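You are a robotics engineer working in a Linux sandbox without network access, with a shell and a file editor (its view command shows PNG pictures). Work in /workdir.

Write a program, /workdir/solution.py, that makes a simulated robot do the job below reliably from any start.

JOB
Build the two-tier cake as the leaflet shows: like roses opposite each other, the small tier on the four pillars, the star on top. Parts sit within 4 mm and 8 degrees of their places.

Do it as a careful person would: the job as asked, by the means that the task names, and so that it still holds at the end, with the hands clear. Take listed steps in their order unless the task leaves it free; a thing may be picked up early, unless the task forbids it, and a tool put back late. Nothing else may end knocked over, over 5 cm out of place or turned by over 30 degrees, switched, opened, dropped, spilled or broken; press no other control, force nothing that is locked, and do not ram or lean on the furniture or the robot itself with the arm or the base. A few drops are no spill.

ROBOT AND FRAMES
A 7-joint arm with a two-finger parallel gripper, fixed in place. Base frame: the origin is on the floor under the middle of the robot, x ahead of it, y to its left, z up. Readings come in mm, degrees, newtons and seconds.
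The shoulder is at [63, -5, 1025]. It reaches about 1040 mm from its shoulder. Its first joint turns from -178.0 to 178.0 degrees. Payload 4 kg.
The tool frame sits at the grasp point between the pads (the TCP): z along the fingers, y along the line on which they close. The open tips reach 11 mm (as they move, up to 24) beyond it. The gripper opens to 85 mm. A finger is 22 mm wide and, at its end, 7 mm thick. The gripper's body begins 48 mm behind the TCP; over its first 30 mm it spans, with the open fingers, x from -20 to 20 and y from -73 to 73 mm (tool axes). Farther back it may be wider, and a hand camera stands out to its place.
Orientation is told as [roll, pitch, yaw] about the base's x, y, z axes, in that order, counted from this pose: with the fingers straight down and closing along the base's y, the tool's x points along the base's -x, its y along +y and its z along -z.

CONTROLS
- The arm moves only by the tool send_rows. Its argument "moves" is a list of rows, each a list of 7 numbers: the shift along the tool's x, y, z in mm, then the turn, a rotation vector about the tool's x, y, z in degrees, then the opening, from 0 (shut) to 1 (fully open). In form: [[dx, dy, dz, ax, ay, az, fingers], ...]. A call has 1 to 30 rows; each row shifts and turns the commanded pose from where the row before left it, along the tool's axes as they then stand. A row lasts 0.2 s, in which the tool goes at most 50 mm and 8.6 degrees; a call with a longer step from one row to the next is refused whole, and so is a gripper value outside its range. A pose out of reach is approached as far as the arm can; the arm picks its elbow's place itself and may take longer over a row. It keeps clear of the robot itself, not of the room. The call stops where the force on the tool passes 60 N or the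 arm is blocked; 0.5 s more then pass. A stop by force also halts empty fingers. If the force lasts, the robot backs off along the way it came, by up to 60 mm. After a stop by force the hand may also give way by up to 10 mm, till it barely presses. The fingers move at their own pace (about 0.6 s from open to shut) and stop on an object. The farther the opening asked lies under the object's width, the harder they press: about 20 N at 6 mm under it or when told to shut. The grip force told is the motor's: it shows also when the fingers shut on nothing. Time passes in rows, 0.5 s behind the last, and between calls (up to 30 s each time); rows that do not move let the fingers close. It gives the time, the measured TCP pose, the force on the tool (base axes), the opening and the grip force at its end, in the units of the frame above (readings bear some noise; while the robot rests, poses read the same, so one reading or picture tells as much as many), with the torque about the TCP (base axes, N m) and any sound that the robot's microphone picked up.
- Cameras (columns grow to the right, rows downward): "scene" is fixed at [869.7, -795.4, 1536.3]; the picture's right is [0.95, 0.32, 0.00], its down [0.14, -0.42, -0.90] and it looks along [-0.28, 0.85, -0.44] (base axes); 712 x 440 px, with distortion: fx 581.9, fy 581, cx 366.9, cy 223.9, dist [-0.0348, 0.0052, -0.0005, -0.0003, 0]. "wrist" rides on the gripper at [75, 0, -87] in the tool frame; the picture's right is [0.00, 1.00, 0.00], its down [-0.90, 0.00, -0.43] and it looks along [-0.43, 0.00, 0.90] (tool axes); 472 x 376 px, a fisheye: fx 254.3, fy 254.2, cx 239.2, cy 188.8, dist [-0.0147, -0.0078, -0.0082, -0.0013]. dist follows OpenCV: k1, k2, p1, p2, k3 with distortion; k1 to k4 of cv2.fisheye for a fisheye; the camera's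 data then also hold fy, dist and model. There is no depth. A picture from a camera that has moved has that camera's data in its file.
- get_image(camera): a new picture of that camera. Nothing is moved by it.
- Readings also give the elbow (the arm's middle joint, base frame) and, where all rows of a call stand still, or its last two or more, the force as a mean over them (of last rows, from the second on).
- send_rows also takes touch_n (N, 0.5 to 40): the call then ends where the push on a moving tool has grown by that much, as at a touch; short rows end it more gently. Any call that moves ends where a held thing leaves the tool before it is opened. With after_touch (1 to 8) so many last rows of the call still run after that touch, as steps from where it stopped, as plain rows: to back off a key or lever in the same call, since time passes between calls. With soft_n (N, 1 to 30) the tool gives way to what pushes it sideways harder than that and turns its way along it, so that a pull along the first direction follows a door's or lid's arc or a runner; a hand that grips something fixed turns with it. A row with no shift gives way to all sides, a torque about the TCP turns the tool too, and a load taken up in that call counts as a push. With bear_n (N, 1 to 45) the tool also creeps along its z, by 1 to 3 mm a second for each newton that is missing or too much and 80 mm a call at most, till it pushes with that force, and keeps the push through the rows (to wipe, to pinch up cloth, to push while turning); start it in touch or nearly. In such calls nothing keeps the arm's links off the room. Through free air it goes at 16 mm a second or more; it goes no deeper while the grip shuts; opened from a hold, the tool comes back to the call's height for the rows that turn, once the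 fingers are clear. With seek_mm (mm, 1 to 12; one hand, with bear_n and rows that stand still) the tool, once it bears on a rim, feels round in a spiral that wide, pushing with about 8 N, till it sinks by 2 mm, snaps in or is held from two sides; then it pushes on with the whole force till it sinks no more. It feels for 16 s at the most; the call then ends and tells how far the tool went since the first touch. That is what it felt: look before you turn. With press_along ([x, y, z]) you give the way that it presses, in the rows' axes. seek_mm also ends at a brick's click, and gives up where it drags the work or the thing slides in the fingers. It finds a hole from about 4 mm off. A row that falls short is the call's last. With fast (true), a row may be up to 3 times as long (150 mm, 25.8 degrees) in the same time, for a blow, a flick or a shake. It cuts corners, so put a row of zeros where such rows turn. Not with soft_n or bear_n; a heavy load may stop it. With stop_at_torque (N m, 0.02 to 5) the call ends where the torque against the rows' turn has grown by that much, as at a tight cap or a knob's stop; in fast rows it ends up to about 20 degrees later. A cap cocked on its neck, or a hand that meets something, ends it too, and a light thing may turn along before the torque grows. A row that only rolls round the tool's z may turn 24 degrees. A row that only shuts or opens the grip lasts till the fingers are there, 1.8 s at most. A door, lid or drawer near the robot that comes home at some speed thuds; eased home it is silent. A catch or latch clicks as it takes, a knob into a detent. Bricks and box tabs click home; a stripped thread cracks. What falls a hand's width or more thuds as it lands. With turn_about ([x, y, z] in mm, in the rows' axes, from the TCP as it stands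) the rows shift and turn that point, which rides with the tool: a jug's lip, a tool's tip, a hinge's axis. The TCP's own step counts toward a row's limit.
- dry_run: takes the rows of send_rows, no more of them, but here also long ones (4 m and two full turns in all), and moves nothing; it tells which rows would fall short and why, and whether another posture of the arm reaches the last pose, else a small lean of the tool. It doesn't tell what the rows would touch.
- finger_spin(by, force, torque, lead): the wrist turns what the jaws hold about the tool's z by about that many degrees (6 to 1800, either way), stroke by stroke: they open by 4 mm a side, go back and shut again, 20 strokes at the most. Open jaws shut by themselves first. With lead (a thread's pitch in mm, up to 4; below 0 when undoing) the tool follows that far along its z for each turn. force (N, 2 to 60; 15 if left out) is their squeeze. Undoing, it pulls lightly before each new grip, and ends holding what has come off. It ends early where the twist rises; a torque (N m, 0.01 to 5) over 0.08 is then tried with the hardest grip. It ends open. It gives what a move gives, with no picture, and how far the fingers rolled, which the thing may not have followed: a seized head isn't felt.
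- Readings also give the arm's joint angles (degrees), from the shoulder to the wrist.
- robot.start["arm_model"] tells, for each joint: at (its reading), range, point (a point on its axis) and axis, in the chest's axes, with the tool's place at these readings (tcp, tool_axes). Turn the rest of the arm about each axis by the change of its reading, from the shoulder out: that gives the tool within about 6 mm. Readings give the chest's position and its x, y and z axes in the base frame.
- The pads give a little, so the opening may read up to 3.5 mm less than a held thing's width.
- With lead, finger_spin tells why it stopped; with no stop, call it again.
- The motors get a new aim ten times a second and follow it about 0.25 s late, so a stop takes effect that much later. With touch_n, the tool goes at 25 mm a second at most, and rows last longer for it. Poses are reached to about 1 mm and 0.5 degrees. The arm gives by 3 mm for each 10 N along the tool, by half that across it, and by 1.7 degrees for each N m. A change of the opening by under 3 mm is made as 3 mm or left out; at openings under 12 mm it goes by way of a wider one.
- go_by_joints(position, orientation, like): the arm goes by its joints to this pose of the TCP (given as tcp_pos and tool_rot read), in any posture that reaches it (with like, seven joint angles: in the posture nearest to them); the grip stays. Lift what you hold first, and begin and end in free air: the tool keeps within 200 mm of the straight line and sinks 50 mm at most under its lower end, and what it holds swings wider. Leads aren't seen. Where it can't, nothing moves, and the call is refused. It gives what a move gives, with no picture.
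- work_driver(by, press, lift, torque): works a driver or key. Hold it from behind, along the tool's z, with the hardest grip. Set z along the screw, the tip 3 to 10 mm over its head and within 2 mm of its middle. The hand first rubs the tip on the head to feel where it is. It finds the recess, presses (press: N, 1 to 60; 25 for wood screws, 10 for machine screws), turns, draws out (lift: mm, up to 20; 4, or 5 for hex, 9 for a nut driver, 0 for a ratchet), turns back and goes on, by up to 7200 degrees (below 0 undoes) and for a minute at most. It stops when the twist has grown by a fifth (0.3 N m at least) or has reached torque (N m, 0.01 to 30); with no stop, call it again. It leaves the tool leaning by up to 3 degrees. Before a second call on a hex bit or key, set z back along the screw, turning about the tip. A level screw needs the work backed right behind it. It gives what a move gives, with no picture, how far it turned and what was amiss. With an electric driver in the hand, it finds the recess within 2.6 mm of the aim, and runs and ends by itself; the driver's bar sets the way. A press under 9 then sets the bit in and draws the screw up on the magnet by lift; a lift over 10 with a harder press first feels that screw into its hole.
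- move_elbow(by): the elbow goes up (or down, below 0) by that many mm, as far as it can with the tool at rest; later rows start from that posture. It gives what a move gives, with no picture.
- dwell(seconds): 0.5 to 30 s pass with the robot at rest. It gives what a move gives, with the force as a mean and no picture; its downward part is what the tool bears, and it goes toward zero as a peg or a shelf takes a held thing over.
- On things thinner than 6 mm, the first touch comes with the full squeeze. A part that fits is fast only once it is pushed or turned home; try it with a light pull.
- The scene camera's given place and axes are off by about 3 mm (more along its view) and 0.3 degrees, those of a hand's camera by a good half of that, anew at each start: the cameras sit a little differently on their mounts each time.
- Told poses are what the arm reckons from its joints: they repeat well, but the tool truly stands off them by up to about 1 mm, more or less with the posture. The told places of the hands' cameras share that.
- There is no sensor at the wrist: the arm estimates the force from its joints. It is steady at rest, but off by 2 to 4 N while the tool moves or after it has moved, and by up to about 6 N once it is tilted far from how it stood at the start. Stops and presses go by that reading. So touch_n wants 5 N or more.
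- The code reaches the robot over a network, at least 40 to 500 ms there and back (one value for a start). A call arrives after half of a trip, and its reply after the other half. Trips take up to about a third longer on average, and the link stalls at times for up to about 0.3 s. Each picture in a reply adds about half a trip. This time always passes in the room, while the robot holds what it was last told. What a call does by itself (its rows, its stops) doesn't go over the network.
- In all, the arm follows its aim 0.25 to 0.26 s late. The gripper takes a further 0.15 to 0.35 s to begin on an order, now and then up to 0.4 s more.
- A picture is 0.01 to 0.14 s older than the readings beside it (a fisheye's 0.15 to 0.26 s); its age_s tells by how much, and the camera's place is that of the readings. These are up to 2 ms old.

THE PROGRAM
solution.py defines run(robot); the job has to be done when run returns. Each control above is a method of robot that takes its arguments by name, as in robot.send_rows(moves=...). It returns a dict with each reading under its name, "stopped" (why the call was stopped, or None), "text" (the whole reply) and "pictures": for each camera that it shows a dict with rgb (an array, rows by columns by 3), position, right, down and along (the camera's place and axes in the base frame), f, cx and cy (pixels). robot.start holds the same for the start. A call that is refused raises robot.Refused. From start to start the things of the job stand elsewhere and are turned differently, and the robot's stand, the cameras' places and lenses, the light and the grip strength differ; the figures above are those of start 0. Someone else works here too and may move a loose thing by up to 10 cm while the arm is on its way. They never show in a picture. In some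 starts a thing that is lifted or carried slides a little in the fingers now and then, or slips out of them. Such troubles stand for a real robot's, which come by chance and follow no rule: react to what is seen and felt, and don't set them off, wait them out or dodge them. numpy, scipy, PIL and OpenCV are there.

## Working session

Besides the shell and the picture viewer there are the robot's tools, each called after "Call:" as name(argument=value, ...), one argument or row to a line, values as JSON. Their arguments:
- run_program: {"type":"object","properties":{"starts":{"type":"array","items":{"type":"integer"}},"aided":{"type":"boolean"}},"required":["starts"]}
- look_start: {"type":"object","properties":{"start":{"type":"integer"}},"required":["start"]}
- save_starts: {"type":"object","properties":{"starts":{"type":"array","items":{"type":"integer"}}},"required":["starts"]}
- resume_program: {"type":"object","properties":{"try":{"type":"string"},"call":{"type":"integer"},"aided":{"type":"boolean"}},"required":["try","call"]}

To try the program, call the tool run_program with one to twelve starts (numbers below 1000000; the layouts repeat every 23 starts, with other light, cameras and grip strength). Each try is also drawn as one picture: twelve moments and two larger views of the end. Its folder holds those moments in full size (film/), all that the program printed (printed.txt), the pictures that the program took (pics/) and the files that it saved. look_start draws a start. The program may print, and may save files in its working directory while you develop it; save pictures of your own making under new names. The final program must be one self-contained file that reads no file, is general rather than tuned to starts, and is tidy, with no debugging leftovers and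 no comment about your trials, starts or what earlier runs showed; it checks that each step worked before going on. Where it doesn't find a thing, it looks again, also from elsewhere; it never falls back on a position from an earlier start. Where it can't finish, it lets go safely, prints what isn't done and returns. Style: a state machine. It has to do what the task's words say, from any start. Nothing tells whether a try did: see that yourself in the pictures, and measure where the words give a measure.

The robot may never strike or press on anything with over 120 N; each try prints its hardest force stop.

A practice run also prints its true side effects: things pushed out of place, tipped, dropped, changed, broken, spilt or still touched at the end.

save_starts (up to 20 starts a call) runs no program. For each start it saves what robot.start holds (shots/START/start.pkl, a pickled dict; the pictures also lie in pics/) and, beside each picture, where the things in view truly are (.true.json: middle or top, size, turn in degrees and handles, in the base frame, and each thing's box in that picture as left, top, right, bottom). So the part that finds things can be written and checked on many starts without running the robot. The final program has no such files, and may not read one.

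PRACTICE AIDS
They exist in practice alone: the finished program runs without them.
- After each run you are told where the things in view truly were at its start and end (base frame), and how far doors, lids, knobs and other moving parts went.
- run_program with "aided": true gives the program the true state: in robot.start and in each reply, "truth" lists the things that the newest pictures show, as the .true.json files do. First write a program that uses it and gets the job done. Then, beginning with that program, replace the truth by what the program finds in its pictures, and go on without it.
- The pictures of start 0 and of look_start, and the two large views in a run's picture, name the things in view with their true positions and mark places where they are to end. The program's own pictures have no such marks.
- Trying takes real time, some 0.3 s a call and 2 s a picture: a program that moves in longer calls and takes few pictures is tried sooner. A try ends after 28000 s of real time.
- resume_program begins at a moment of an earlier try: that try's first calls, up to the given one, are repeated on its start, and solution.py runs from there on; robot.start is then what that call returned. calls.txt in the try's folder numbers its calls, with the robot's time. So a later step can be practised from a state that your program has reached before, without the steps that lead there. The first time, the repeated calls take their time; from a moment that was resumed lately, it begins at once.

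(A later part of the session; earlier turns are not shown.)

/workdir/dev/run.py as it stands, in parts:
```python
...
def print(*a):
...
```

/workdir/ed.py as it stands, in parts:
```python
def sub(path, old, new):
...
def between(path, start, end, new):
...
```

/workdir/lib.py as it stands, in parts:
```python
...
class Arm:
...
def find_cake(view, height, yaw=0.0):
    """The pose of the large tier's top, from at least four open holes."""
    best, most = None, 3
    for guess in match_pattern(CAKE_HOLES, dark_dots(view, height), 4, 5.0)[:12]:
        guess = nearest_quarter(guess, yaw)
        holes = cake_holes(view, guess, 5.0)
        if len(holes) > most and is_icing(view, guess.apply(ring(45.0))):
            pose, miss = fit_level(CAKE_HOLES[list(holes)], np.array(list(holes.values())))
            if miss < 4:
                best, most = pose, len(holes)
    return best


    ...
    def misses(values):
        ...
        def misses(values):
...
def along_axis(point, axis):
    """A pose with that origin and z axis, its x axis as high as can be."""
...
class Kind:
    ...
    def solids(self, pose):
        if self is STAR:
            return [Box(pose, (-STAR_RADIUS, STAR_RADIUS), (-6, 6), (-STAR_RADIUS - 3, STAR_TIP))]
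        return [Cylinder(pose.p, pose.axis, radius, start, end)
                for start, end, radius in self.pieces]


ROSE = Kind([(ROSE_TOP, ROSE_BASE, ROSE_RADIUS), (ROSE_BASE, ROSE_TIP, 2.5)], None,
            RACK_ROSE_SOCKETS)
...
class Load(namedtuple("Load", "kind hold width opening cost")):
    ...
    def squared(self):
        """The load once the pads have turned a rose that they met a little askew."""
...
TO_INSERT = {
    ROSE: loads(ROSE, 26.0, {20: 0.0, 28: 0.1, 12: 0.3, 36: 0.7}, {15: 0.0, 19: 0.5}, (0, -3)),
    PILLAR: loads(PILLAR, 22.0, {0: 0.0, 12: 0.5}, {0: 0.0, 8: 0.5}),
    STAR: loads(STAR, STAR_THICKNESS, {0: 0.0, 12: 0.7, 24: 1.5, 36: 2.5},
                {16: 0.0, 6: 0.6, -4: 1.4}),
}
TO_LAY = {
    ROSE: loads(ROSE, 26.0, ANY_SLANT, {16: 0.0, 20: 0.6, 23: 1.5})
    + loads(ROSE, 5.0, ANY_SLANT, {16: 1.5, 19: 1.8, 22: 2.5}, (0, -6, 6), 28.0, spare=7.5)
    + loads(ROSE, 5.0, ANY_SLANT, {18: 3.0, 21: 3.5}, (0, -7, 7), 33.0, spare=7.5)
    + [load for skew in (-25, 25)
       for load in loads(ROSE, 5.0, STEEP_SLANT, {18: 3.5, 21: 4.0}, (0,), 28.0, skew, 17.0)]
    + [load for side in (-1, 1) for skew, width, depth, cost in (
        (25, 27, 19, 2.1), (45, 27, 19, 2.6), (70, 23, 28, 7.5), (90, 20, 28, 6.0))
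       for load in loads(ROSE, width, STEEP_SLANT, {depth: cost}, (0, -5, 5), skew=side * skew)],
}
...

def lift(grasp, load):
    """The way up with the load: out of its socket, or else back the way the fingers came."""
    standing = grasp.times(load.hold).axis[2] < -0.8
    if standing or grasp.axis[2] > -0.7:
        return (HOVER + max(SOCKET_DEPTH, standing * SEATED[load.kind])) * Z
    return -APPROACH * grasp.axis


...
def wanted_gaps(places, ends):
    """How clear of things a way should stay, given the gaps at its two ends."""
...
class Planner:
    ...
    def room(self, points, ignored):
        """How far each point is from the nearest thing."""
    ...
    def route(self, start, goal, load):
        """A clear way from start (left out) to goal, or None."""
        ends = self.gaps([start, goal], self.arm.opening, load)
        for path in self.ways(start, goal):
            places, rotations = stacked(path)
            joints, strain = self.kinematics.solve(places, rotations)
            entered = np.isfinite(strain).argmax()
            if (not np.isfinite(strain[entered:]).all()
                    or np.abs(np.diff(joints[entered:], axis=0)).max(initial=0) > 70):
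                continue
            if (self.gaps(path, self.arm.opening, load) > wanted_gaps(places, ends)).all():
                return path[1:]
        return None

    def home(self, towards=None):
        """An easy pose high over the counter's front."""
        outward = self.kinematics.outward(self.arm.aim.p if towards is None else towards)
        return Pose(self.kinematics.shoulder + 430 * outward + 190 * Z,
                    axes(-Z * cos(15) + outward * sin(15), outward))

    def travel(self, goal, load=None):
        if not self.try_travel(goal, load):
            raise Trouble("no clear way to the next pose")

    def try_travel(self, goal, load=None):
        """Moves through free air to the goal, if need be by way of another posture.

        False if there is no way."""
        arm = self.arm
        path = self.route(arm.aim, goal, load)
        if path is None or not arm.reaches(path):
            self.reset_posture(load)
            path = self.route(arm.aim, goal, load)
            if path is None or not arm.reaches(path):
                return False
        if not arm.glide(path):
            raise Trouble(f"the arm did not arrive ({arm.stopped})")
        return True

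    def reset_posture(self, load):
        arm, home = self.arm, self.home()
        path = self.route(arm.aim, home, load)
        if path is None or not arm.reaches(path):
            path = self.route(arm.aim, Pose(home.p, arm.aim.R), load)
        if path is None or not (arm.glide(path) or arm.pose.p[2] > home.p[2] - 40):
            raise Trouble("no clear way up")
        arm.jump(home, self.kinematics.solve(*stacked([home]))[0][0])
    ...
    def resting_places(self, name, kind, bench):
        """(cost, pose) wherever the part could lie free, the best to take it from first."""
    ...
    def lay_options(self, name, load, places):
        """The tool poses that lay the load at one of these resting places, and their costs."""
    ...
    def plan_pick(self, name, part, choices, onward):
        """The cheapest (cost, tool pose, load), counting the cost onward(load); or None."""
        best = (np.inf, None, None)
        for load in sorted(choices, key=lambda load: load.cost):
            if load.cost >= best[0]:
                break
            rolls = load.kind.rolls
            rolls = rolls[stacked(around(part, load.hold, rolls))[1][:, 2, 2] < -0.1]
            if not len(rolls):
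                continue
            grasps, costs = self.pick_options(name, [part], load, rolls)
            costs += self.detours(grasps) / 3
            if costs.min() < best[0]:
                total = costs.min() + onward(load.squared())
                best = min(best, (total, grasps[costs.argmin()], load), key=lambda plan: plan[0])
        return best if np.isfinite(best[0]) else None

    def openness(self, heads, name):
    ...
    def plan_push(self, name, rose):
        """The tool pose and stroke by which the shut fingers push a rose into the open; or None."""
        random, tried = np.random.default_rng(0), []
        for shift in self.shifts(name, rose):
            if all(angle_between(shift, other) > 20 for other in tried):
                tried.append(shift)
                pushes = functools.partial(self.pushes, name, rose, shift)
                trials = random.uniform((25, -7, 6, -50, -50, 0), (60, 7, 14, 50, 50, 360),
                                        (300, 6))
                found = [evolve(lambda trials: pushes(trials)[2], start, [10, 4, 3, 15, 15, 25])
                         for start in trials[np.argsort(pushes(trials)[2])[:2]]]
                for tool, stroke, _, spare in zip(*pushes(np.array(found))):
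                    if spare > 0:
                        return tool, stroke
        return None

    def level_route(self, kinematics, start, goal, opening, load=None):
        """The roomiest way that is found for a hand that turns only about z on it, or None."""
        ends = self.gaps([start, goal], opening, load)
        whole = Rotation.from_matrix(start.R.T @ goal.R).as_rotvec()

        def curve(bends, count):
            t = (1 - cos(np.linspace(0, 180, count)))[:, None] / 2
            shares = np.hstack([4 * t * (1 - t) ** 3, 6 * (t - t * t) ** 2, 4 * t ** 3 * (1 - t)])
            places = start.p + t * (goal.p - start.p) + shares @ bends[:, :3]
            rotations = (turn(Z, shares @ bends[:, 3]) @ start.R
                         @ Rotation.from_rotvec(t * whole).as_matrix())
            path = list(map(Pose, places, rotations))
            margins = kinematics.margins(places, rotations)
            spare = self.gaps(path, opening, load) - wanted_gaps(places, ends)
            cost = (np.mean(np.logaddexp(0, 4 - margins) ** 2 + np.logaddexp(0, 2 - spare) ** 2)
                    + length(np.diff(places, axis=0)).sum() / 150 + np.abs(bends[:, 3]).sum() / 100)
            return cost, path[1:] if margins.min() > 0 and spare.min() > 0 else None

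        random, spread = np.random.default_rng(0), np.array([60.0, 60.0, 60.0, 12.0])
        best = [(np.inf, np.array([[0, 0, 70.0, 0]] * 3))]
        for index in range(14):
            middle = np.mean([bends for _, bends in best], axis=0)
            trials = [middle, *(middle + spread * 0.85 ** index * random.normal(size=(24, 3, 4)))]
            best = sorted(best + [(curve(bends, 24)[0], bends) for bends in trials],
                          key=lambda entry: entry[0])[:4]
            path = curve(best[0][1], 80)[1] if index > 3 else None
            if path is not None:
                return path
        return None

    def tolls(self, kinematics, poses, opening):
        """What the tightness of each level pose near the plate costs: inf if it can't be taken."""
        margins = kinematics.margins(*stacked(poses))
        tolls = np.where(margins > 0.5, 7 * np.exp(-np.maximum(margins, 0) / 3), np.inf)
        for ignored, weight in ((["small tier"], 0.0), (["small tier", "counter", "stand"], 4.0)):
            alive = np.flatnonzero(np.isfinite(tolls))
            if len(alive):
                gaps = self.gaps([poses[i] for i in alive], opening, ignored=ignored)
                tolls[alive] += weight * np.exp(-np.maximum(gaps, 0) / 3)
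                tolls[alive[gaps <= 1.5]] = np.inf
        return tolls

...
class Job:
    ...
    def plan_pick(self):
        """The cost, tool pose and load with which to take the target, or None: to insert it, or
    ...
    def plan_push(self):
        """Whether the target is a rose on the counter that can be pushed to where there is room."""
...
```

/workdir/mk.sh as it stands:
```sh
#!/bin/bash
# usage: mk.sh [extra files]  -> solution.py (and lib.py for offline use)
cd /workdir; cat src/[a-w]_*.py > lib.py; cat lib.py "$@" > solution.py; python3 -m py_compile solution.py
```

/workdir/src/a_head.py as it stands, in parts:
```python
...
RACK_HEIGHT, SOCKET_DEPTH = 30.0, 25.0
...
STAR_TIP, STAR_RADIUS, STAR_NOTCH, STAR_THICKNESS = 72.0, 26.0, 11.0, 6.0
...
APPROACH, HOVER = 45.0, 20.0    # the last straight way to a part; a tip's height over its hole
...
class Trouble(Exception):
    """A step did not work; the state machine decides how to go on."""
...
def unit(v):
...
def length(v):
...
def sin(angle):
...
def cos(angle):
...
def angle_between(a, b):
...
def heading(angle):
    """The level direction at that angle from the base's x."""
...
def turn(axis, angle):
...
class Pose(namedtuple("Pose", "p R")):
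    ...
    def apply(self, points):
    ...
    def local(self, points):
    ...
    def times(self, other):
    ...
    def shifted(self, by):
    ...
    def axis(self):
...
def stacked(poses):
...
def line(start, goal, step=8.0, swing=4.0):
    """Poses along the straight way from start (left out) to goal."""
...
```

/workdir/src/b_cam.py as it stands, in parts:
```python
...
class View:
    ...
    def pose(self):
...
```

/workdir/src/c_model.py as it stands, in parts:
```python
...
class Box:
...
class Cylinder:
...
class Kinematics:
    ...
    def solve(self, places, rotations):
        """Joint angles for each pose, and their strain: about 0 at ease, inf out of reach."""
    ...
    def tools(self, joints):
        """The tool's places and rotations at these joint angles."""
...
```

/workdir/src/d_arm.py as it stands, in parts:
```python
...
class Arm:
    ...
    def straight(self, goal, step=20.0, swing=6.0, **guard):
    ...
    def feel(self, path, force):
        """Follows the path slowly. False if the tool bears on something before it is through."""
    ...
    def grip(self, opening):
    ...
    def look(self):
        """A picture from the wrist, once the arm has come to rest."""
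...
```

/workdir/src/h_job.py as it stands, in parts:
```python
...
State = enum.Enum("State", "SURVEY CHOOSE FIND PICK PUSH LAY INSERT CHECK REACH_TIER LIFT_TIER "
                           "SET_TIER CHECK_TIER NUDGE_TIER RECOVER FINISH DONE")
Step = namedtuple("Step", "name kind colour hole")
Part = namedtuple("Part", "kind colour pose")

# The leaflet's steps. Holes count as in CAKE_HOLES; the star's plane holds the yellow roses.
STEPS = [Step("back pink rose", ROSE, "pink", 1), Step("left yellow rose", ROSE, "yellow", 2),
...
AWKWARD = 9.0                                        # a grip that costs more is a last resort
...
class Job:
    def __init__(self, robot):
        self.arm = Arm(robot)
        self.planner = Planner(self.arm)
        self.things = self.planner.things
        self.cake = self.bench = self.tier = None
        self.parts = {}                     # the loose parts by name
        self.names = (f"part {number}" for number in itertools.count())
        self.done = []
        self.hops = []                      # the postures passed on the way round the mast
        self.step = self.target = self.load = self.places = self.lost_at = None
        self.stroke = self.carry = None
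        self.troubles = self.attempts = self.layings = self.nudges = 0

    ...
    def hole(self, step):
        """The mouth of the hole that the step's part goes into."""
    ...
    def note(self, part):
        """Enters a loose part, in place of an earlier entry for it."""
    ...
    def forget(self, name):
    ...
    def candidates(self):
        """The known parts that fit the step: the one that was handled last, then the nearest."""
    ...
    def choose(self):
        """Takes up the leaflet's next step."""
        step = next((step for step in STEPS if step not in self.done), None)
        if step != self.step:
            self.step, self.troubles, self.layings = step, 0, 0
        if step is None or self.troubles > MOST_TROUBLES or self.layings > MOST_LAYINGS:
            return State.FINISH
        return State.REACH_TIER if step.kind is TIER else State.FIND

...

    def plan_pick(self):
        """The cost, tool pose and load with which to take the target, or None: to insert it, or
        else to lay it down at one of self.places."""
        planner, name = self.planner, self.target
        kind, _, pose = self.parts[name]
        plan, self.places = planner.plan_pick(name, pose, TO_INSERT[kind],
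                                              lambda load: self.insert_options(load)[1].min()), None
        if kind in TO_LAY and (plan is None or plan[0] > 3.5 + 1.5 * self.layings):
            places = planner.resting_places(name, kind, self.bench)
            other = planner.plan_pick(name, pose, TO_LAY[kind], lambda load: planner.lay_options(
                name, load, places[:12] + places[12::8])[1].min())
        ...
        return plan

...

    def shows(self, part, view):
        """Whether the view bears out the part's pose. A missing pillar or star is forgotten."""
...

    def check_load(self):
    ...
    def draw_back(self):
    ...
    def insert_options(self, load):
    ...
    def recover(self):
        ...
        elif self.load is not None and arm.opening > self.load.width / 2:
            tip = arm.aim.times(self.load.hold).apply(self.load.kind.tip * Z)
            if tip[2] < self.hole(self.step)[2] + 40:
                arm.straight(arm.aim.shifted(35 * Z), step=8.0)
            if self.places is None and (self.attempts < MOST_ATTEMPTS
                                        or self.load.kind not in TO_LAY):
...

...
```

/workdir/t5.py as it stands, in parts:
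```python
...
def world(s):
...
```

View /workdir/v/a.png

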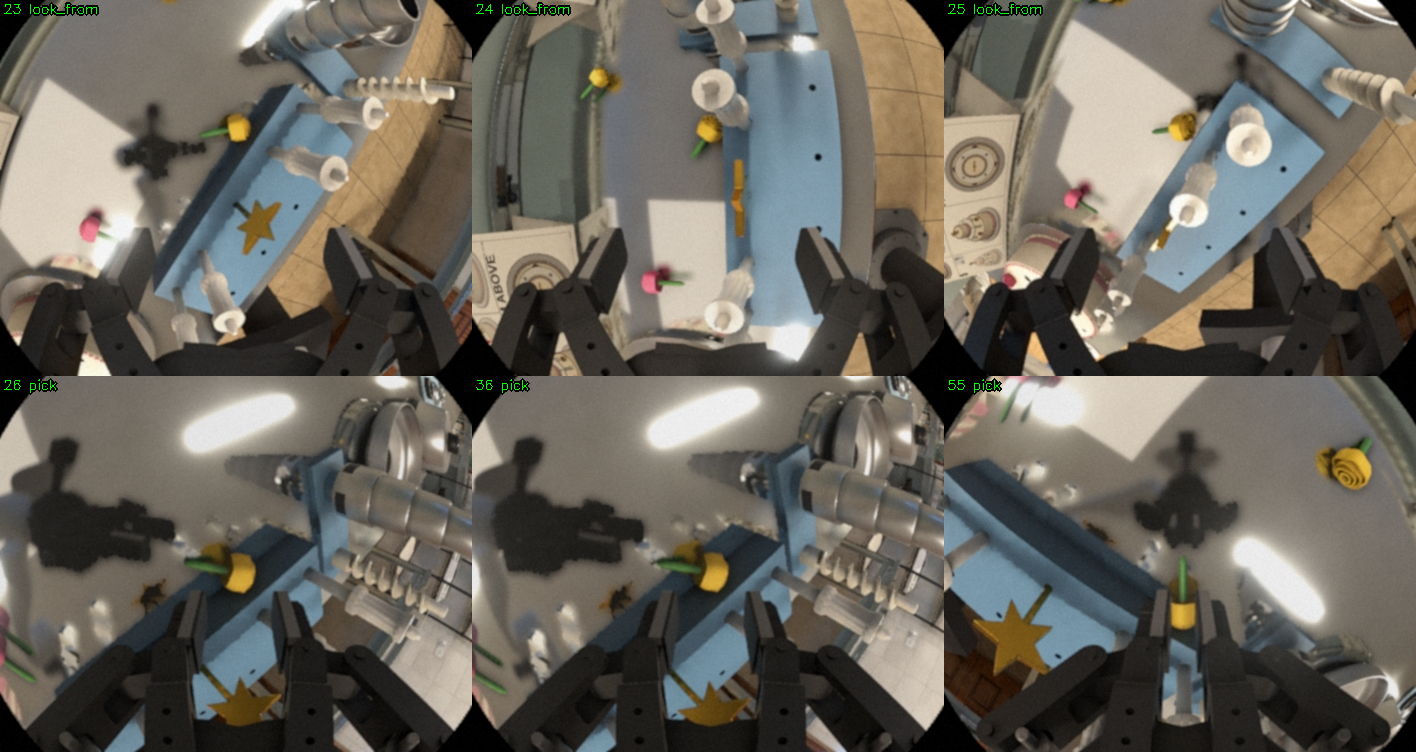

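```bash
cd /workdir && ./mk.sh dev/hooks.py dev/run.py && time python3 t48.py; grep -h -B1 "pick c.*hold" runs/04*/notes.txt runs/05*/notes.txt | grep -A1 -E "cost ([5-9]|[1-9][0-9])\." | grep -v '^--' | paste - - | cut -c1-150 | head -50; grep -h -B2 "shut to\|met something" runs/04*/notes.txt runs/05*/notes.txt | cut -c1-120 | head -60
```

```text
p [-10. 121.  13.] -20.0 90.0
p [-100.  109.   13.] -85.0 90.0
y [145. 174.  13.] 125.0 90.0
y [73. 64. 16.] -178.0 71.0
shoulder [-323.9 -493.7  174.9]
32.9 1.4 w 23 34.0 slant 108.0 axis [ 0.5 -0.3 -0.8] {'counter': np.float64(1.8), 'rack': np.float64(1.4)}
8.2 1.1 w 27 38.0 slant 90.0 axis [ 0.1 -0.3 -0.9] {'counter': np.float64(2.5), 'rack': np.float64(1.1), 'p2': np.float64(1.2)}
4.6 0.9 w 27 38.0 slant 90.0 axis [ 0.1 -0.3 -0.9] {'counter': np.float64(1.1), 'p2': np.float64(0.9)}
24.3 0.8 w 27 38.0 slant 90.0 axis [ 0.2 -0.2 -1. ] {'counter': np.float64(1.6), 'rack': np.float64(0.8), 'p2': np.float64(2.0)}
21.4 0.7 w 5.0 12.5 slant 90.0 axis [ 0.2 -0.2 -1. ] {'counter': np.float64(0.7), 'star': np.float64(1.7)}
15.9 0.3 w 5.0 12.5 slant 75.0 axis [-0.  -0.1 -1. ] {'counter': np.float64(0.3), 'star': np.float64(0.4)}
8.0 0.1 w 23 34.0 slant 108.0 axis [ 0.4 -0.4 -0.8] {'counter': np.float64(1.6), 'rack': np.float64(0.1)}
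2.4 -0.0 w 27 38.0 slant 72.0 axis [-0.1 -0.1 -1. ] {'counter': np.float64(4.3), 'rack': np.float64(-0.0), 'p2': np.float64(3.0)}
32.5 -0.1 w 27 38.0 slant 90.0 axis [ 0.3 -0.1 -0.9] {'counter': np.float64(-0.1)}
6.7 -0.2 w 5.0 12.5 slant 105.0 axis [ 0.4 -0.4 -0.8] {'counter': np.float64(-0.2)}
      cost 5.1	front pink rose/pick c321 v62-63 cpu16 t558.4 hold [-34.   0.  19.] ax [1.0, 0.0, 0.0] w 5.2
      cost 8.6	back pink rose/pick c57 v14-15 cpu17 t101.2 hold [34.  0. 19.] ax [-1.0, 0.0, 0.0] w 5.2
      cost 7.8	right yellow rose/pick c177 v36-37 cpu12 t315.0 hold [ 0.  0. 28.] ax [-0.0, 0.95, 0.31] w 20.1
      cost 10.5	left yellow rose/pick c117 v25-26 cpu25 t211.8 hold [ 5.  0. 19.] ax [-1.0, -0.0, 0.0] w 26.7
      cost 5.1	right yellow rose/pick c205 v40-41 cpu11 t363.4 hold [ 0.  0. 23.] ax [1.0, 0.0, 0.0] w 25.2
      cost 7.7	front pink rose/pick c244 v50-51 cpu13 t375.7 hold [ 0.  0. 28.] ax [0.0, 1.0, 0.0] w 19.1
      cost 8.2	back pink rose/pick c53 v13-14 cpu9 t84.3 hold [ 5.  0. 28.] ax [0.0, 1.0, 0.0] w 19.2
      cost 5.0	back pink rose/pick c57 v14-15 cpu15 t94.9 hold [ 0.  0. 20.] ax [-1.0, 0.0, 0.0] w 25.1
      cost 6.1	back pink rose/pick c57 v13-14 cpu7 t111.8 hold [ 0.  0. 23.] ax [0.5, 0.0, 0.87] w 25.9
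      cost 7.0	front pink rose/pick c250 v47-48 cpu13 t452.9 hold [-21.    0.   26.2] ax [0.97, 0.0, -0.26] w 5.2
      cost 5.0	front pink rose/pick c328 v62-63 cpu13 t506.1 hold [18.2  0.  30. ] ax [-0.87, 0.0, -0.5] w 5.1
      cost 6.6	back pink rose/pick c57 v14-15 cpu6 t109.5 hold [28.  0. 22.] ax [-1.0, 0.0, 0.0] w 5.1
      cost 5.2	left yellow rose/pick c240 v47-48 cpu11 t500.5 hold [-27.    0.   14.8] ax [0.97, 0.0, 0.26] w 5.1
      cost 10.0	left yellow rose/pick c281 v55-56 cpu20 t577.5 hold [-31.9   0.   12.5] ax [0.97, 0.0, 0.26] w 5.1
      cost 5.0	right yellow rose/pick c173 v35-36 cpu8 t273.8 hold [ 0.  0. 23.] ax [-0.71, 0.0, 0.71] w 25.5
back pink rose/find c96 v25-32 cpu1 t159.6 [ -15.9 -101.5   13.3] tilt 86
back pink rose/pick c118 v32-33 cpu9 t179.3 
      back pink rose: the fingers shut to 14.4 mm
--
         call 397 stopped in row 6: the force on the tool changed by as much as was aske [] [-0.2, -1.4, 1.5]
front left pillar/pick c392 v88-89 cpu0 t632.0 
      front left pillar: the fingers met something
--
      cost 16.5
left yellow rose/pick c121 v26-27 cpu18 t215.5 
      left yellow rose: the fingers shut to 16.5 mm
--
         call 186 stopped in row 11: the force on the tool changed by as much as was ask [] [-3.7, 0.4, 2.8]
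left yellow rose/pick c180 v36-37 cpu22 t361.5 
      left yellow rose: the fingers shut to 16.5 mm
real	0m4.326s
user	0m4.466s
sys	0m0.056s
```

```bash
cd /workdir && cp -r src src_051 && cat ed.py && python3 - <<'E'
from ed import *
sub('g','''            return [Box(pose, (-STAR_RADIUS, STAR_RADIUS), (-6, 6), (-STAR_RADIUS - 3, STAR_TIP))]
''','''            return [Cylinder(pose.p, pose.R[:, 1], STAR_RADIUS + 2, -6, 6),
                    Cylinder(pose.p, pose.axis, 6, 0, STAR_TIP)]
''')
sub('g','''        (25, 27, 19, 2.1), (45, 27, 19, 2.6), (70, 23, 28, 7.5), (90, 20, 28, 6.0))
''','''        (25, 27, 19, 2.1), (45, 27, 19, 2.6), (90, 20, 28, 6.0))
''')
between('g','    def level_route(self','    def tolls(self','''    def level_route(self, kinematics, start, goal, opening, load=None):
        """A roomy way for a hand that turns only about z on it, or None."""
        whole = Rotation.from_matrix(start.R.T @ goal.R).as_rotvec()

        def curve(t, bends):
            return (start.p + t * (goal.p - start.p) + bends[:, :3],
                    turn(Z, bends[:, 3]) @ start.R @ Rotation.from_rotvec(t * whole).as_matrix())

        return self.bent_way(kinematics, curve, [0, 0, 70, 0], [60, 60, 60, 12], opening, load)

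''')
sub('g','''                return path[1:]
        return None

    def home(''','''                return path[1:]
        first, last = self.kinematics.solve(*stacked([start, goal]))[0]
        path = self.bent_way(
            self.kinematics, lambda t, bends: self.kinematics.tools(first + t * (last - first) + bends),
            [0, -15, 0, 0, 0, 0, 0], [6, 8, 3, 10, 10, 12, 25], self.arm.opening, load)
        return path and path[:-1] + [goal]

    def bent_way(self, kinematics, curve, bend, spread, opening, load):
        """A clear way among the places and rotations curve(t, bends), or None.

        The bends at three points of the way are searched for, about bend and that far from it."""
        def rated(bends, count):
            t = (1 - cos(np.linspace(0, 180, count)))[:, None] / 2
            shares = np.hstack([4 * t * (1 - t) ** 3, 6 * (t - t * t) ** 2, 4 * t ** 3 * (1 - t)])
            places, rotations = curve(t, shares @ bends)
            path = list(map(Pose, places, rotations))
            margins, gaps = kinematics.margins(places, rotations), self.gaps(path, opening, load)
            spare = gaps - wanted_gaps(places, gaps[[0, -1]])
            cost = (np.mean(np.logaddexp(0, 4 - margins) ** 2 + np.logaddexp(0, 2 - spare) ** 2)
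                    + length(np.diff(places, axis=0)).sum() / 150 + np.abs(bends[:, 3:]).sum() / 100)
            clear = margins.min() > min(margins[0] - 0.5, 0) and spare.min() > 0
            return cost, path[1:] if clear else None

        random, best = np.random.default_rng(0), [(np.inf, np.array([bend] * 3, float))]
        for index in range(14):
            middle = np.mean([bends for _, bends in best], axis=0)
            trials = middle + 0.85 ** index * random.normal(0, spread, (24,) + middle.shape)
            best = sorted(best + [(rated(bends, 24)[0], bends) for bends in (middle, *trials)],
                          key=lambda entry: entry[0])[:4]
            path = rated(best[0][1], 80)[1] if index > 3 else None
            if path is not None:
                return path
        return None

    def home(''')
E
./mk.sh dev/hooks.py dev/run.py; cat > t52.py <<'E'
from t44 import *
def case(s,x,y,d,tilt=90):
    P,B,cake,tier,R=world(s)
    for k in list(P.things):
        if k[0]=='r' and k!='rack': del P.things[k]
    r=along_axis(B.apply([x,y,13.3]),heading(np.float64(d-45))*sin(tilt)-Z*cos(tilt)); P.things['r']=ROSE.solids(r)
    if P.room(r.apply(np.outer([0,15,28,40],Z)),['r','counter']).__sub__([12,2,2,1]).min()<0: return
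    places=P.resting_places('r',ROSE,B)
    t0=time.process_time()
    pl=P.plan_pick('r',r,TO_LAY[ROSE],lambda l:P.lay_options('r',l,places[:12]+places[12::8])[1].min())
    out='t%.0f '%(time.process_time()-t0)
    if pl is None or pl[0]>9:
        p=P.plan_push('r',r); out+='push '+('NONE' if p is None else str((p[1]@B.R).round()))+' '
        if p is not None:
            P.arm.opening=0; a=p[0].shifted(-APPROACH*p[0].axis); out+='route %s '%(P.route(P.home(B.p),a,None) is not None)
    if pl is not None:
        c,G,l=pl; out+='cost %.1f w%d o%d slant %d skew %d '%(c,l.width,l.opening,angle_between(l.hold.axis,Z),np.degrees(np.arcsin(l.hold.axis[1])).round())
        P.arm.opening=l.opening; t0=time.process_time()
        a=P.route(P.home(B.p),G.shifted(-APPROACH*G.axis),None); out+='in %s t%.0f '%(a and len(a),time.process_time()-t0)
        del P.things['r']; P.arm.opening=l.width; l=l.squared(); up=G.shifted(lift(G,l)); t0=time.process_time()
        a=P.route(up,P.home(B.p),l); out+='out %s t%.0f '%(a and len(a),time.process_time()-t0)
        T,co=P.lay_options('r',l,places); T=T[co.argmin()]; t0=time.process_time()
        a=P.route(up,T.shifted(.7*lift(T,l)),l); out+='lay %s t%.0f'%(a and len(a),time.process_time()-t0)
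    print(s,(x,y,d,tilt),out,flush=True)
if __name__=='__main__':
    if sys.argv[1]=='0':
        for c in [(21,62.6,33.7,135,72),(21,62.2,33.9,135,73),(21,68.4,32.6,140,70),(21,72.8,32.6,140,70),(21,86,31.3,140,71),(21,145,173.3,125,90)]: case(*c)
    else:
        g=np.random.default_rng(int(sys.argv[1]))
        for i in range(int(sys.argv[2])):
            x,y=[(g.uniform(-150,150),g.uniform(34,60)),(g.uniform(-150,220),g.uniform(-120,-95)),(g.uniform(-150,200),g.uniform(60,220)),(g.uniform(-190,-143),g.uniform(-100,60))][g.integers(4)]
            case(int(g.integers(23)),round(x),round(y),round(g.uniform(-180,180)),int(g.choice([90,90,72])))
E
time python3 t52.py 0
```

```text
def sub(path, old, new):
    path = '/workdir/src/' + {'a':'a_head','b':'b_cam','c':'c_model','d':'d_arm','e':'e_see','f':'f_parts','g':'g_plan','h':'h_job'}[path] + '.py'
    s = open(path).read()
    assert s.count(old) == 1, (path, old, s.count(old))
    open(path, 'w').write(s.replace(old, new))
def between(path, start, end, new):
    path = '/workdir/src/' + {'a':'a_head','b':'b_cam','c':'c_model','d':'d_arm','e':'e_see','f':'f_parts','g':'g_plan','h':'h_job'}[path] + '.py'
    s = open(path).read()
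    assert s.count(start) == 1, (start, s.count(start))
    a = s.index(start); b = s.index(end, a + 1) if end else len(s)
    open(path, 'w').write(s[:a] + new + s[b:])
21 (62.6, 33.7, 135, 72) t4 push NONE cost 9.7 w5 o12 slant 89 skew 0 in 64 t0 out 79 t3 lay 42 t0
21 (62.2, 33.9, 135, 73) t3 push NONE cost 9.4 w27 o38 slant 89 skew 45 in 75 t0 out 75 t0 lay 73 t0
21 (145, 173.3, 125, 90) t4 cost 4.0 w26 o37 slant 89 skew 0 in 62 t0 out 62 t0 lay 56 t0
real	0m47.865s
user	0m46.302s
sys	0m1.728s
```

```bash
cd /workdir && sed -i 's/\[12,2,2,1\]).min()<0/[9.5,2,2,1]).min()<0/' t52.py && (timeout 560 python3 t52.py 0 > o1.txt; timeout 400 python3 t52.py 5 40 >> o1.txt) & (cd /workdir; timeout 560 python3 t52.py 6 50 > o2.txt); wait; cd /workdir; cat o1.txt o2.txt
```

```text
21 (62.6, 33.7, 135, 72) t3 push NONE cost 9.7 w5 o12 slant 89 skew 0 in 64 t0 out 79 t2 lay 42 t0
21 (62.2, 33.9, 135, 73) t3 push NONE cost 9.4 w27 o38 slant 89 skew 45 in 75 t0 out 75 t0 lay 73 t0
21 (68.4, 32.6, 140, 70) t3 push NONE cost 12.6 w27 o38 slant 72 skew 42 in 79 t2 out 79 t2 lay 79 t3
21 (72.8, 32.6, 140, 70) t3 push [27.  7.  0.] route True cost 12.3 w27 o38 slant 72 skew 42 in 79 t3 out 79 t3 lay 79 t4
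21 (86, 31.3, 140, 71) t4 push NONE 
21 (145, 173.3, 125, 90) t4 cost 4.0 w26 o37 slant 89 skew 0 in 62 t0 out 62 t0 lay 56 t0
1 (92, 55, 180, 90) t6 cost 3.7 w26 o37 slant 89 skew 0 in 63 t0 out 63 t0 lay 57 t0
15 (145, 123, 20, 90) t2 cost 2.3 w26 o37 slant 59 skew 0 in 53 t0 out 53 t0 lay 17 t0
13 (1, 45, 108, 90) t3 cost 2.5 w26 o37 slant 105 skew 0 in 69 t0 out 69 t0 lay 82 t0
14 (196, -106, -100, 90) t3 cost 2.1 w26 o37 slant 89 skew 0 in 52 t0 out 52 t0 lay 77 t1
21 (133, 84, 19, 90) t4 cost 4.3 w26 o37 slant 75 skew 0 in 65 t0 out 65 t0 lay 19 t0
21 (-150, 127, -62, 90) t9 cost 3.9 w5 o12 slant 89 skew 0 in 51 t0 out 51 t0 lay 37 t0
7 (-151, -78, -87, 90) t5 cost 2.9 w5 o12 slant 89 skew 0 in 44 t0 out 44 t0 lay 86 t2
4 (-187, -100, -57, 90) t1 cost 1.2 w26 o37 slant 89 skew 0 in 49 t0 out 49 t0 lay 79 t1
21 (-153, -36, 85, 90) t6 cost 6.2 w5 o12 slant 59 skew 0 in 56 t0 out 56 t0 lay 76 t1
1 (108, -120, -102, 90) t2 cost 1.3 w26 o37 slant 89 skew 0 in 42 t0 out 42 t0 lay 78 t1
20 (88, 186, -57, 72) t1 cost 1.5 w26 o37 slant 75 skew 0 in 53 t0 out 53 t0 lay 19 t0
1 (104, 146, -165, 72) t2 cost 1.4 w26 o37 slant 75 skew 0 in 50 t0 out 50 t0 lay 47 t0
19 (22, 156, -3, 90) t1 cost 1.1 w26 o37 slant 89 skew 0 in 50 t0 out 50 t0 lay 18 t0
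6 (35, 40, -20, 90) t4 cost 8.2 w20 o31 slant 72 skew 72 in 49 t0 out 49 t0 lay 14 t0
5 (18, -113, -110, 90) t1 cost 1.2 w26 o37 slant 89 skew 0 in 42 t0 out 42 t0 lay 81 t1
9 (-15, -116, 173, 90) t2 cost 1.5 w26 o37 slant 75 skew 0 in 44 t0 out 44 t0 lay 92 t1
7 (117, 40, 45, 90) t5 cost 4.7 w5 o12 slant 89 skew 0 in 51 t0 out 51 t0 lay 19 t0
15 (-14, 212, -46, 90) t1 cost 1.3 w26 o37 slant 89 skew 0 in 67 t0 out 67 t0 lay 29 t0
14 (-50, 45, 161, 90) t8 cost 3.9 w5 o12 slant 89 skew 0 in 54 t0 out 54 t0 lay 74 t0
5 (85, 46, -37, 72) t3 push [27. 16.  0.] route True cost 12.3 w27 o38 slant 72 skew 24 in 58 t0 out 79 t2 lay 26 t0
13 (-103, 39, 114, 72) t3 cost 3.3 w27 o38 slant 89 skew -25 in 45 t0 out 45 t0 lay 38 t0
13 (-66, -113, 26, 72) t4 cost 3.7 w26 o37 slant 59 skew 0 in 48 t0 out 48 t0 lay 90 t2
14 (70, -118, -71, 90) t2 cost 1.2 w26 o37 slant 89 skew 0 in 60 t0 out 60 t0 lay 70 t1
16 (5, 36, 179, 90) t7 cost 7.6 w20 o31 slant 89 skew 90 in 71 t0 out 71 t0 lay 53 t0
6 (-125, 110, -88, 90) t1 cost 1.4 w26 o37 slant 89 skew 0 in 50 t0 out 50 t0 lay 36 t0
2 (88, 59, 88, 72) t5 cost 4.2 w27 o38 slant 89 skew 45 in 53 t0 out 53 t0 lay 40 t0
5 (-93, 45, 160, 90) t6 cost 3.4 w5 o12 slant 105 skew 0 in 62 t0 out 62 t0 lay 88 t1
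0 (9, 87, 148, 90) t1 cost 1.6 w26 o37 slant 89 skew 0 in 60 t0 out 60 t0 lay 51 t0
15 (196, 161, -136, 90) t1 cost 2.0 w26 o37 slant 105 skew 0 in 52 t0 out 52 t0 lay 53 t0
17 (105, 34, 46, 90) t4 cost 5.7 w5 o12 slant 75 skew 0 in 49 t0 out 49 t0 lay 18 t0
0 (-129, 98, 69, 90) t1 cost 1.8 w26 o37 slant 89 skew 0 in 48 t0 out 48 t0 lay 38 t0
12 (-147, 23, 133, 90) t3 cost 2.9 w26 o37 slant 89 skew 0 in 75 t1 out 75 t1 lay 86 t1
9 (-40, 185, -159, 72) t3 cost 1.9 w26 o37 slant 75 skew 0 in 46 t0 out 46 t0 lay 56 t0
22 (173, -108, -85, 90) t10 cost 3.0 w26 o37 slant 89 skew 0 in 71 t0 out 71 t0 lay 70 t1
18 (-171, -70, -139, 90) t1 cost 1.4 w26 o37 slant 89 skew 0 in 66 t0 out 66 t0 lay 107 t2
22 (-145, -70, -137, 90) t10 cost 3.7 w5 o12 slant 89 skew 0 in 41 t0 out 41 t0 lay 91 t1
6 (98, 132, 102, 72) t1 cost 2.3 w26 o37 slant 59 skew 0 in 56 t0 out 56 t0 lay 47 t0
15 (-69, -106, -107, 72) t2 cost 1.8 w26 o37 slant 75 skew 0 in 67 t0 out 67 t0 lay 82 t1
7 (-148, -11, -98, 72) t5 cost 7.6 w20 o31 slant 89 skew -90 in 54 t0 out 54 t0 lay 117 t2
17 (-129, 144, -97, 90) t1 cost 1.1 w26 o37 slant 89 skew 0 in 51 t0 out 51 t0 lay 51 t0
0 (-183, -68, -72, 90) t1 cost 1.4 w26 o37 slant 89 skew 0 in 42 t0 out 42 t0 lay 72 t1
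7 (-172, -89, 51, 72) t1 cost 2.2 w26 o37 slant 75 skew 0 in 71 t0 out 71 t0 lay 80 t1
2 (-150, -59, -146, 90) t4 cost 3.0 w5 o12 slant 89 skew 0 in 43 t0 out 43 t0 lay 100 t2
4 (-57, 45, 42, 72) t4 cost 4.3 w27 o38 slant 89 skew 25 in 47 t0 out 47 t0 lay 36 t0
20 (103, -96, -146, 72) t5 cost 7.5 w27 o38 slant 89 skew 45 in 56 t0 out 56 t0 lay 73 t1
19 (-187, -2, 83, 90) t6 cost 7.1 w26 o37 slant 75 skew 0 in 48 t0 out 48 t0 lay 94 t2
9 (-137, 47, -139, 90) t7 cost 6.1 w27 o38 slant 89 skew 45 in 54 t0 out None t8 lay 79 t6
4 (167, 192, -162, 72) t1 cost 1.9 w26 o37 slant 89 skew 0 in 58 t0 out 58 t0 lay 53 t0
12 (-12, 46, -30, 72) t3 cost 8.9 w20 o31 slant 72 skew 72 in 48 t0 out 48 t0 lay 17 t0
21 (-119, 166, 36, 90) t1 cost 1.9 w26 o37 slant 89 skew 0 in 56 t0 out 56 t0 lay 30 t0
11 (165, -104, 157, 90) t4 cost 2.9 w26 o37 slant 89 skew 0 in 48 t0 out 48 t0 lay 99 t2
12 (-152, -33, -95, 90) t7 cost 3.7 w5 o12 slant 75 skew 0 in 40 t0 out 40 t0 lay 79 t5
1 (-69, 67, 133, 90) t2 cost 1.7 w26 o37 slant 89 skew 0 in 48 t0 out 48 t0 lay 49 t0
9 (-53, 49, -170, 72) t5 cost 6.7 w26 o37 slant 75 skew 0 in 50 t0 out 50 t0 lay 68 t0
12 (-35, 51, 132, 90) t6 cost 3.6 w5 o12 slant 89 skew 0 in 53 t0 out 53 t0 lay 45 t0
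1 (168, -110, 139, 72) t2 cost 2.4 w26 o37 slant 59 skew 0 in 49 t0 out 49 t0 lay 109 t2
18 (-154, -48, 97, 90) t9 cost 4.4 w5 o12 slant 59 skew 0 in 55 t0 out 55 t0 lay 107 t3
21 (-144, -115, 90, 72) t2 cost 1.8 w26 o37 slant 75 skew 0 in 67 t0 out 67 t0 lay 123 t3
5 (-21, 173, 125, 90) t2 cost 1.1 w26 o37 slant 89 skew 0 in 49 t0 out 49 t0 lay 43 t0
2 (-146, 48, 14, 90) t6 cost 4.2 w5 o12 slant 89 skew 0 in 63 t0 out 63 t0 lay 38 t0
12 (-32, -111, 139, 90) t5 cost 3.1 w26 o37 slant 59 skew 0 in 42 t0 out 42 t0 lay 89 t1
11 (197, 171, 153, 90) t1 cost 1.2 w26 o37 slant 89 skew 0 in 57 t0 out 57 t0 lay 64 t0
7 (96, 112, -112, 72) t1 cost 1.4 w26 o37 slant 75 skew 0 in 48 t0 out 48 t0 lay 34 t0
```

```bash
cd /workdir && cat > t53.py <<'E'
from t44 import *
s,x,y,d,tilt=9,-137,47,-139,90
P,B,cake,tier,R=world(s)
for k in list(P.things):
    if k[0]=='r' and k!='rack': del P.things[k]
r=along_axis(B.apply([x,y,13.3]),heading(np.float64(d-45))*sin(tilt)-Z*cos(tilt)); P.things['r']=ROSE.solids(r)
places=P.resting_places('r',ROSE,B)
c,G,l=P.plan_pick('r',r,TO_LAY[ROSE],lambda l:P.lay_options('r',l,places[:12]+places[12::8])[1].min())
del P.things['r']; l=l.squared(); P.arm.opening=l.width; up=G.shifted(lift(G,l))
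print(B.local(cake.p), (G.axis@B.R).round(2), B.local(up.p))
for far in range(0,200,15):
    u=up.shifted(-far*G.axis)
    print(far,{n:round(P.gaps([u],l.width,l,[k for k in P.things if k!=n])[0],1) for n in P.things if P.gaps([u],l.width,l,[k for k in P.things if k!=n])[0]<25}, P.kinematics.margins(*stacked([u])))
print(P.kinematics.solve(*stacked([up,P.home(B.p)]))[0])
E
python3 t53.py
```

```text
[-293.4   72.8   82. ] [ 0.1 -0.1 -1. ] [-145.7   51.6   76.7]
0 {'cake': np.float64(12.5), 'p0': np.float64(8.9)} [39.3]
15 {'cake': np.float64(11.5), 'p0': np.float64(10.5)} [39.3]
30 {'cake': np.float64(10.7), 'p0': np.float64(17.3)} [39.3]
45 {'cake': np.float64(18.0)} [39.3]
60 {} [39.3]
75 {} [37.5]
90 {} [34.9]
105 {} [32.3]
120 {} [29.7]
135 {} [27.1]
150 {} [24.4]
165 {} [21.7]
180 {} [18.9]
195 {} [16.]
[[ 31.6  29.3   0.   90.7   4.6  63.1 -82.8]
 [ 10.1   5.9  -0.   71.1  -0.   87.9   0. ]]
```

```bash
cd /workdir && python3 - <<'E'
from ed import *
between('g','''        first, last = self.kinematics.solve(*stacked([start, goal]))[0]
''','''        random, best = np.random.default_rng(0), [(np.inf, np.array([bend]''','''        return self.tight_route(start, goal, load)

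    def tight_route(self, start, goal, load):
        """A way on which the arm swings by its joints, for places with little room; or None."""
        first, last = self.kinematics.solve(*stacked([start, goal]))[0]

        def curve(t, bends):
            return self.kinematics.tools(first + t * (last - first) + bends)

        path = self.bent_way(self.kinematics, curve, [0, -15, 0, 0, 0, 0, 0],
                             [6, 8, 3, 10, 10, 12, 25], self.arm.opening, load, 0.4)
        return path and path[:-1] + [goal]

    def bent_way(self, kinematics, curve, bend, spread, opening, load, leeway=0.0):
        """A way among the places and rotations curve(t, bends), or None.

        The bends at three of its points are searched for, that widely about bend. The way may
        fall short of the wanted gaps by the share leeway."""
        def rated(bends, count):
            t = (1 - cos(np.linspace(0, 180, count)))[:, None] / 2
            shares = np.hstack([4 * t * (1 - t) ** 3, 6 * (t - t * t) ** 2, 4 * t ** 3 * (1 - t)])
            places, rotations = curve(t, shares @ bends)
            path = list(map(Pose, places, rotations))
            margins, gaps = kinematics.margins(places, rotations), self.gaps(path, opening, load)
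            wanted = wanted_gaps(places, gaps[[0, -1]])
            cost = np.mean(np.logaddexp(0, [4 - margins, 2 + wanted - gaps]) ** 2, axis=1).sum()
            cost += length(np.diff(places, axis=0)).sum() / 150 + np.abs(bends[:, 3:]).sum() / 100
            clear = (margins.min() > min(margins[0] - 0.5, 0)
                     and (gaps > wanted - leeway * np.maximum(wanted, 0)).all())
            return cost, path[1:] if clear else None

''')
# pushes tell how far the rose goes
sub('g','''        """The tool pose and stroke by which the shut fingers push a rose into the open; or None."""
''','''        """The Push by which the shut fingers bring a rose into the open, or None."""
''')
sub('g','''                        return tool, stroke
''','''                        return Push(tool, stroke, shift)
''')
sub('g','''def lift(grasp, load):''','''# The tool pose to begin with, the tool's stroke from there, and the rose's shift by it.
Push = namedtuple("Push", "tool stroke shift")


def lift(grasp, load):''')
between('h','    def plan_pick(self):','    def shows(self, part, view):','''    def plan_pick(self, pose):
        """The Pick for the target in that pose: to insert it, or else to lay it down."""
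        planner, name, kind = self.planner, self.target, self.step.kind
        plan = Pick(*planner.plan_pick(name, pose, TO_INSERT[kind],
                                       lambda load: self.insert_options(load)[1].min()), None)
        if kind in TO_LAY and plan.cost > 3.5 + 1.5 * self.layings:
            places = planner.resting_places(name, kind, self.bench)
            choices = [load._replace(cost=load.cost + 2.5 * self.misses.count(load.opening))
                       for load in TO_LAY[kind]]
            other = Pick(*planner.plan_pick(name, pose, choices, lambda load: planner.lay_options(
                name, load, places[:12] + places[12::8])[1].min()), places)
            plan = min(plan, other, key=lambda plan: plan.cost)
        return plan

    def plan_push(self, cost):
        """A Push that makes the target, a rose on the counter, cheaper to take; or None."""
        kind, _, pose = self.parts[self.target]
        if kind is not ROSE or pose.p[2] > self.bench.p[2] + RACK_HEIGHT or self.layings > 3:
            return None
        push = self.planner.plan_push(self.target, pose)
        if push is None or self.plan_pick(pose.shifted(push.shift)).cost > cost - 1:
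            return None
        return push

    def pick(self):
        """Makes sure that the part is still there, takes it and lifts it."""
        arm, part = self.arm, self.parts[self.target]
        cost, grasp, load, self.places = self.plan_pick(part.pose)
        self.planned_push = self.plan_push(cost) if cost > AWKWARD else None
        if self.planned_push is not None:
            return State.PUSH
        if grasp is None:
            self.target = self.candidates()[-1]
            raise Trouble("the part can not be reached")
        note('cost', round(cost, 1), load.width, load.opening)
        arm.grip(load.opening)
        self.planner.travel(grasp.shifted(-APPROACH * grasp.axis))
        if not self.shows(part, arm.look()):
            raise Trouble("the part has moved")
        self.misses.append(load.opening)
        if not arm.feel(line(arm.aim, grasp, 5.0), 8):
            raise Trouble("the fingers met something")
        for asked in (max(load.width - 7, 0), 0):
            arm.grip(asked)
            if not max(asked + 1.5, 0.58 * load.width) < arm.opening < 1.42 * load.width:
                raise Trouble(f"the fingers shut to {arm.opening} mm")
        self.load, self.attempts = load.squared(), 0
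        self.forget(self.target)
        arm.straight(arm.aim.shifted(lift(grasp, load)), step=8.0)
        self.check_load()
        self.misses.pop()
        return State.INSERT if self.places is None else State.LAY

    def push(self):
        """Pushes the target along the counter with the shut fingers."""
        arm, part, (behind, stroke, shift) = self.arm, self.parts[self.target], self.planned_push
        arm.grip(0)
        self.planner.travel(behind.shifted(-APPROACH * behind.axis))
        if not self.shows(part, arm.look()):
            raise Trouble("the part has moved")
        if not arm.feel(line(arm.aim, behind, 5.0), 8):
            raise Trouble("the fingers met something")
        arm.feel(line(behind, behind.shifted(stroke), 4.0), 8)
        short = min(length(behind.p + stroke - arm.aim.p), length(shift))
        pushed = part.pose.shifted(shift - short * unit(shift))
        arm.straight(arm.aim.shifted(-5 * unit(stroke)))
        self.draw_back()
        self.forget(self.target)
        self.target, self.layings = self.note(part._replace(pose=pushed)), self.layings + 1
        return State.CHOOSE

''')
sub('h','''Part = namedtuple("Part", "kind colour pose")
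''','''Part = namedtuple("Part", "kind colour pose")
Pick = namedtuple("Pick", "cost tool load places")   # places to lay the part, if it is to be laid
''')
sub('h','''        self.stroke = self.carry = None
''','''        self.misses = []                    # the openings of the step's grips that have failed
        self.planned_push = self.carry = None
''')
sub('h','''            self.step, self.troubles, self.layings = step, 0, 0
''','''            self.step, self.troubles, self.layings, self.misses = step, 0, 0, []
''')
sub('g','''        """The cheapest (cost, tool pose, load), counting the cost onward(load); or None."""
''','''        """The cheapest (cost, tool pose, load), counting the cost onward(load); inf if none."""
''')
sub('g','''        return best if np.isfinite(best[0]) else None
''','''        return best
''')
sub('h','''            tip = arm.aim.times(self.load.hold).apply(self.load.kind.tip * Z)
            if tip[2] < self.hole(self.step)[2] + 40:
                arm.straight(arm.aim.shifted(35 * Z), step=8.0)
''','''            tip, hole = arm.aim.times(self.load.hold).apply(self.load.kind.tip * Z), self.hole(self.step)
            if length(tip - hole) < 60 and tip[2] < hole[2] + HOVER:
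                arm.straight(arm.aim.shifted((hole[2] + 1.5 * HOVER - tip[2]) * Z), step=8.0)
''')
E
grep -n "tip, hole = arm" -B3 -A10 src/h_job.py
```

```text
698-            if self.tier.p[2] > self.cake.p[2] and self.troubles <= MOST_TROUBLES:
699-                return State.CHECK_TIER
700-        elif self.load is not None and arm.opening > self.load.width / 2:
701:            tip, hole = arm.aim.times(self.load.hold).apply(self.load.kind.tip * Z), self.hole(self.step)
702-            if length(tip - hole) < 60 and tip[2] < hole[2] + HOVER:
703-                arm.straight(arm.aim.shifted((hole[2] + 1.5 * HOVER - tip[2]) * Z), step=8.0)
704-            if self.places is None and (self.attempts < MOST_ATTEMPTS
705-                                        or self.load.kind not in TO_LAY):
706-                return State.INSERT if self.troubles <= MOST_TROUBLES else State.FINISH
707-            self.places = self.planner.resting_places(self.target, self.load.kind, self.bench)
708-            return State.LAY
709-        else:
710-            if self.load is not None:
711-                self.lost_at, self.load = arm.aim.apply(self.load.hold.p), None
```

```bash
cd /workdir && python3 - <<'E'
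from ed import *
sub('h','''            tip, hole = arm.aim.times(self.load.hold).apply(self.load.kind.tip * Z), self.hole(self.step)
            if length(tip - hole) < 60 and tip[2] < hole[2] + HOVER:
                arm.straight(arm.aim.shifted((hole[2] + 1.5 * HOVER - tip[2]) * Z), step=8.0)
''','''            tip = arm.aim.times(self.load.hold).apply(self.load.kind.tip * Z) - self.hole(self.step)
            if length(tip[:2]) < 50 and tip[2] < HOVER:
                arm.straight(arm.aim.shifted((1.5 * HOVER - tip[2]) * Z), step=8.0)
''')
E
./mk.sh dev/hooks.py dev/run.py; awk 'length>100' lib.py | grep -v '^ *note('; sed -i 's/if pl is None or pl\[0\]>9/if pl[0]>9/; s/if pl is not None:/if pl[1] is not None:/' t52.py; cat t16.py; python3 - <<'E'
from t52 import *
case(9,-137,47,-139,90); case(5,85,46,-37,72); case(21,62.6,33.7,135,72)
E
```

```text
from t5 import *
for s in map(int,sys.argv[1:]) if len(sys.argv)>1 else range(23):
    P,B,cake,tier=tier_world(s); st=load(s); t0=time.time()
    P.things['stand']=[Cylinder(tier.p,Z,STAND_RADIUS+4,-STAND_HEIGHT,0)]
    c=next(P.carries([Kinematics(st,90,0,b) for b in (False,True)],tier,cake.shifted(48*Z)),None)
    if not c: print(s,'NONE'); continue
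    K=c.kinematics; w=c.wedge; e=w.tool(tier,*WEDGE_STAGES[0]); end=w.tool(c.seat,*RELEASE)
    m=lambda r:'%.1f'%K.margins(*stacked(r)).min()
    print('%2d %s %d/%d s%d turn %d in'%(s,'BEH' if K.behind else 'fro',*w,wrap(c.seat.yaw-tier.yaw)),e.local(c.way_in[-1].p).round(),'out',end.local(c.way_out[0].p).round(),m(c.way_in),m(c.way_over),m(c.way_out),'gaps',P.gaps([e],66,ignored=['small tier','counter','stand']),P.gaps([end],24),'t %.0f'%(time.time()-t0),flush=True)
9 (-137, 47, -139, 90) t5 cost 6.1 w27 o38 slant 89 skew 45 in 54 t0 out 79 t3 lay 79 t5
5 (85, 46, -37, 72) t3 push [27. 16.  0.] route True cost 12.3 w27 o38 slant 72 skew 24 in 58 t0 out 79 t3 lay 26 t0
21 (62.6, 33.7, 135, 72) t3 push NONE cost 9.7 w5 o12 slant 89 skew 0 in 64 t0 out 79 t3 lay 42 t0
```

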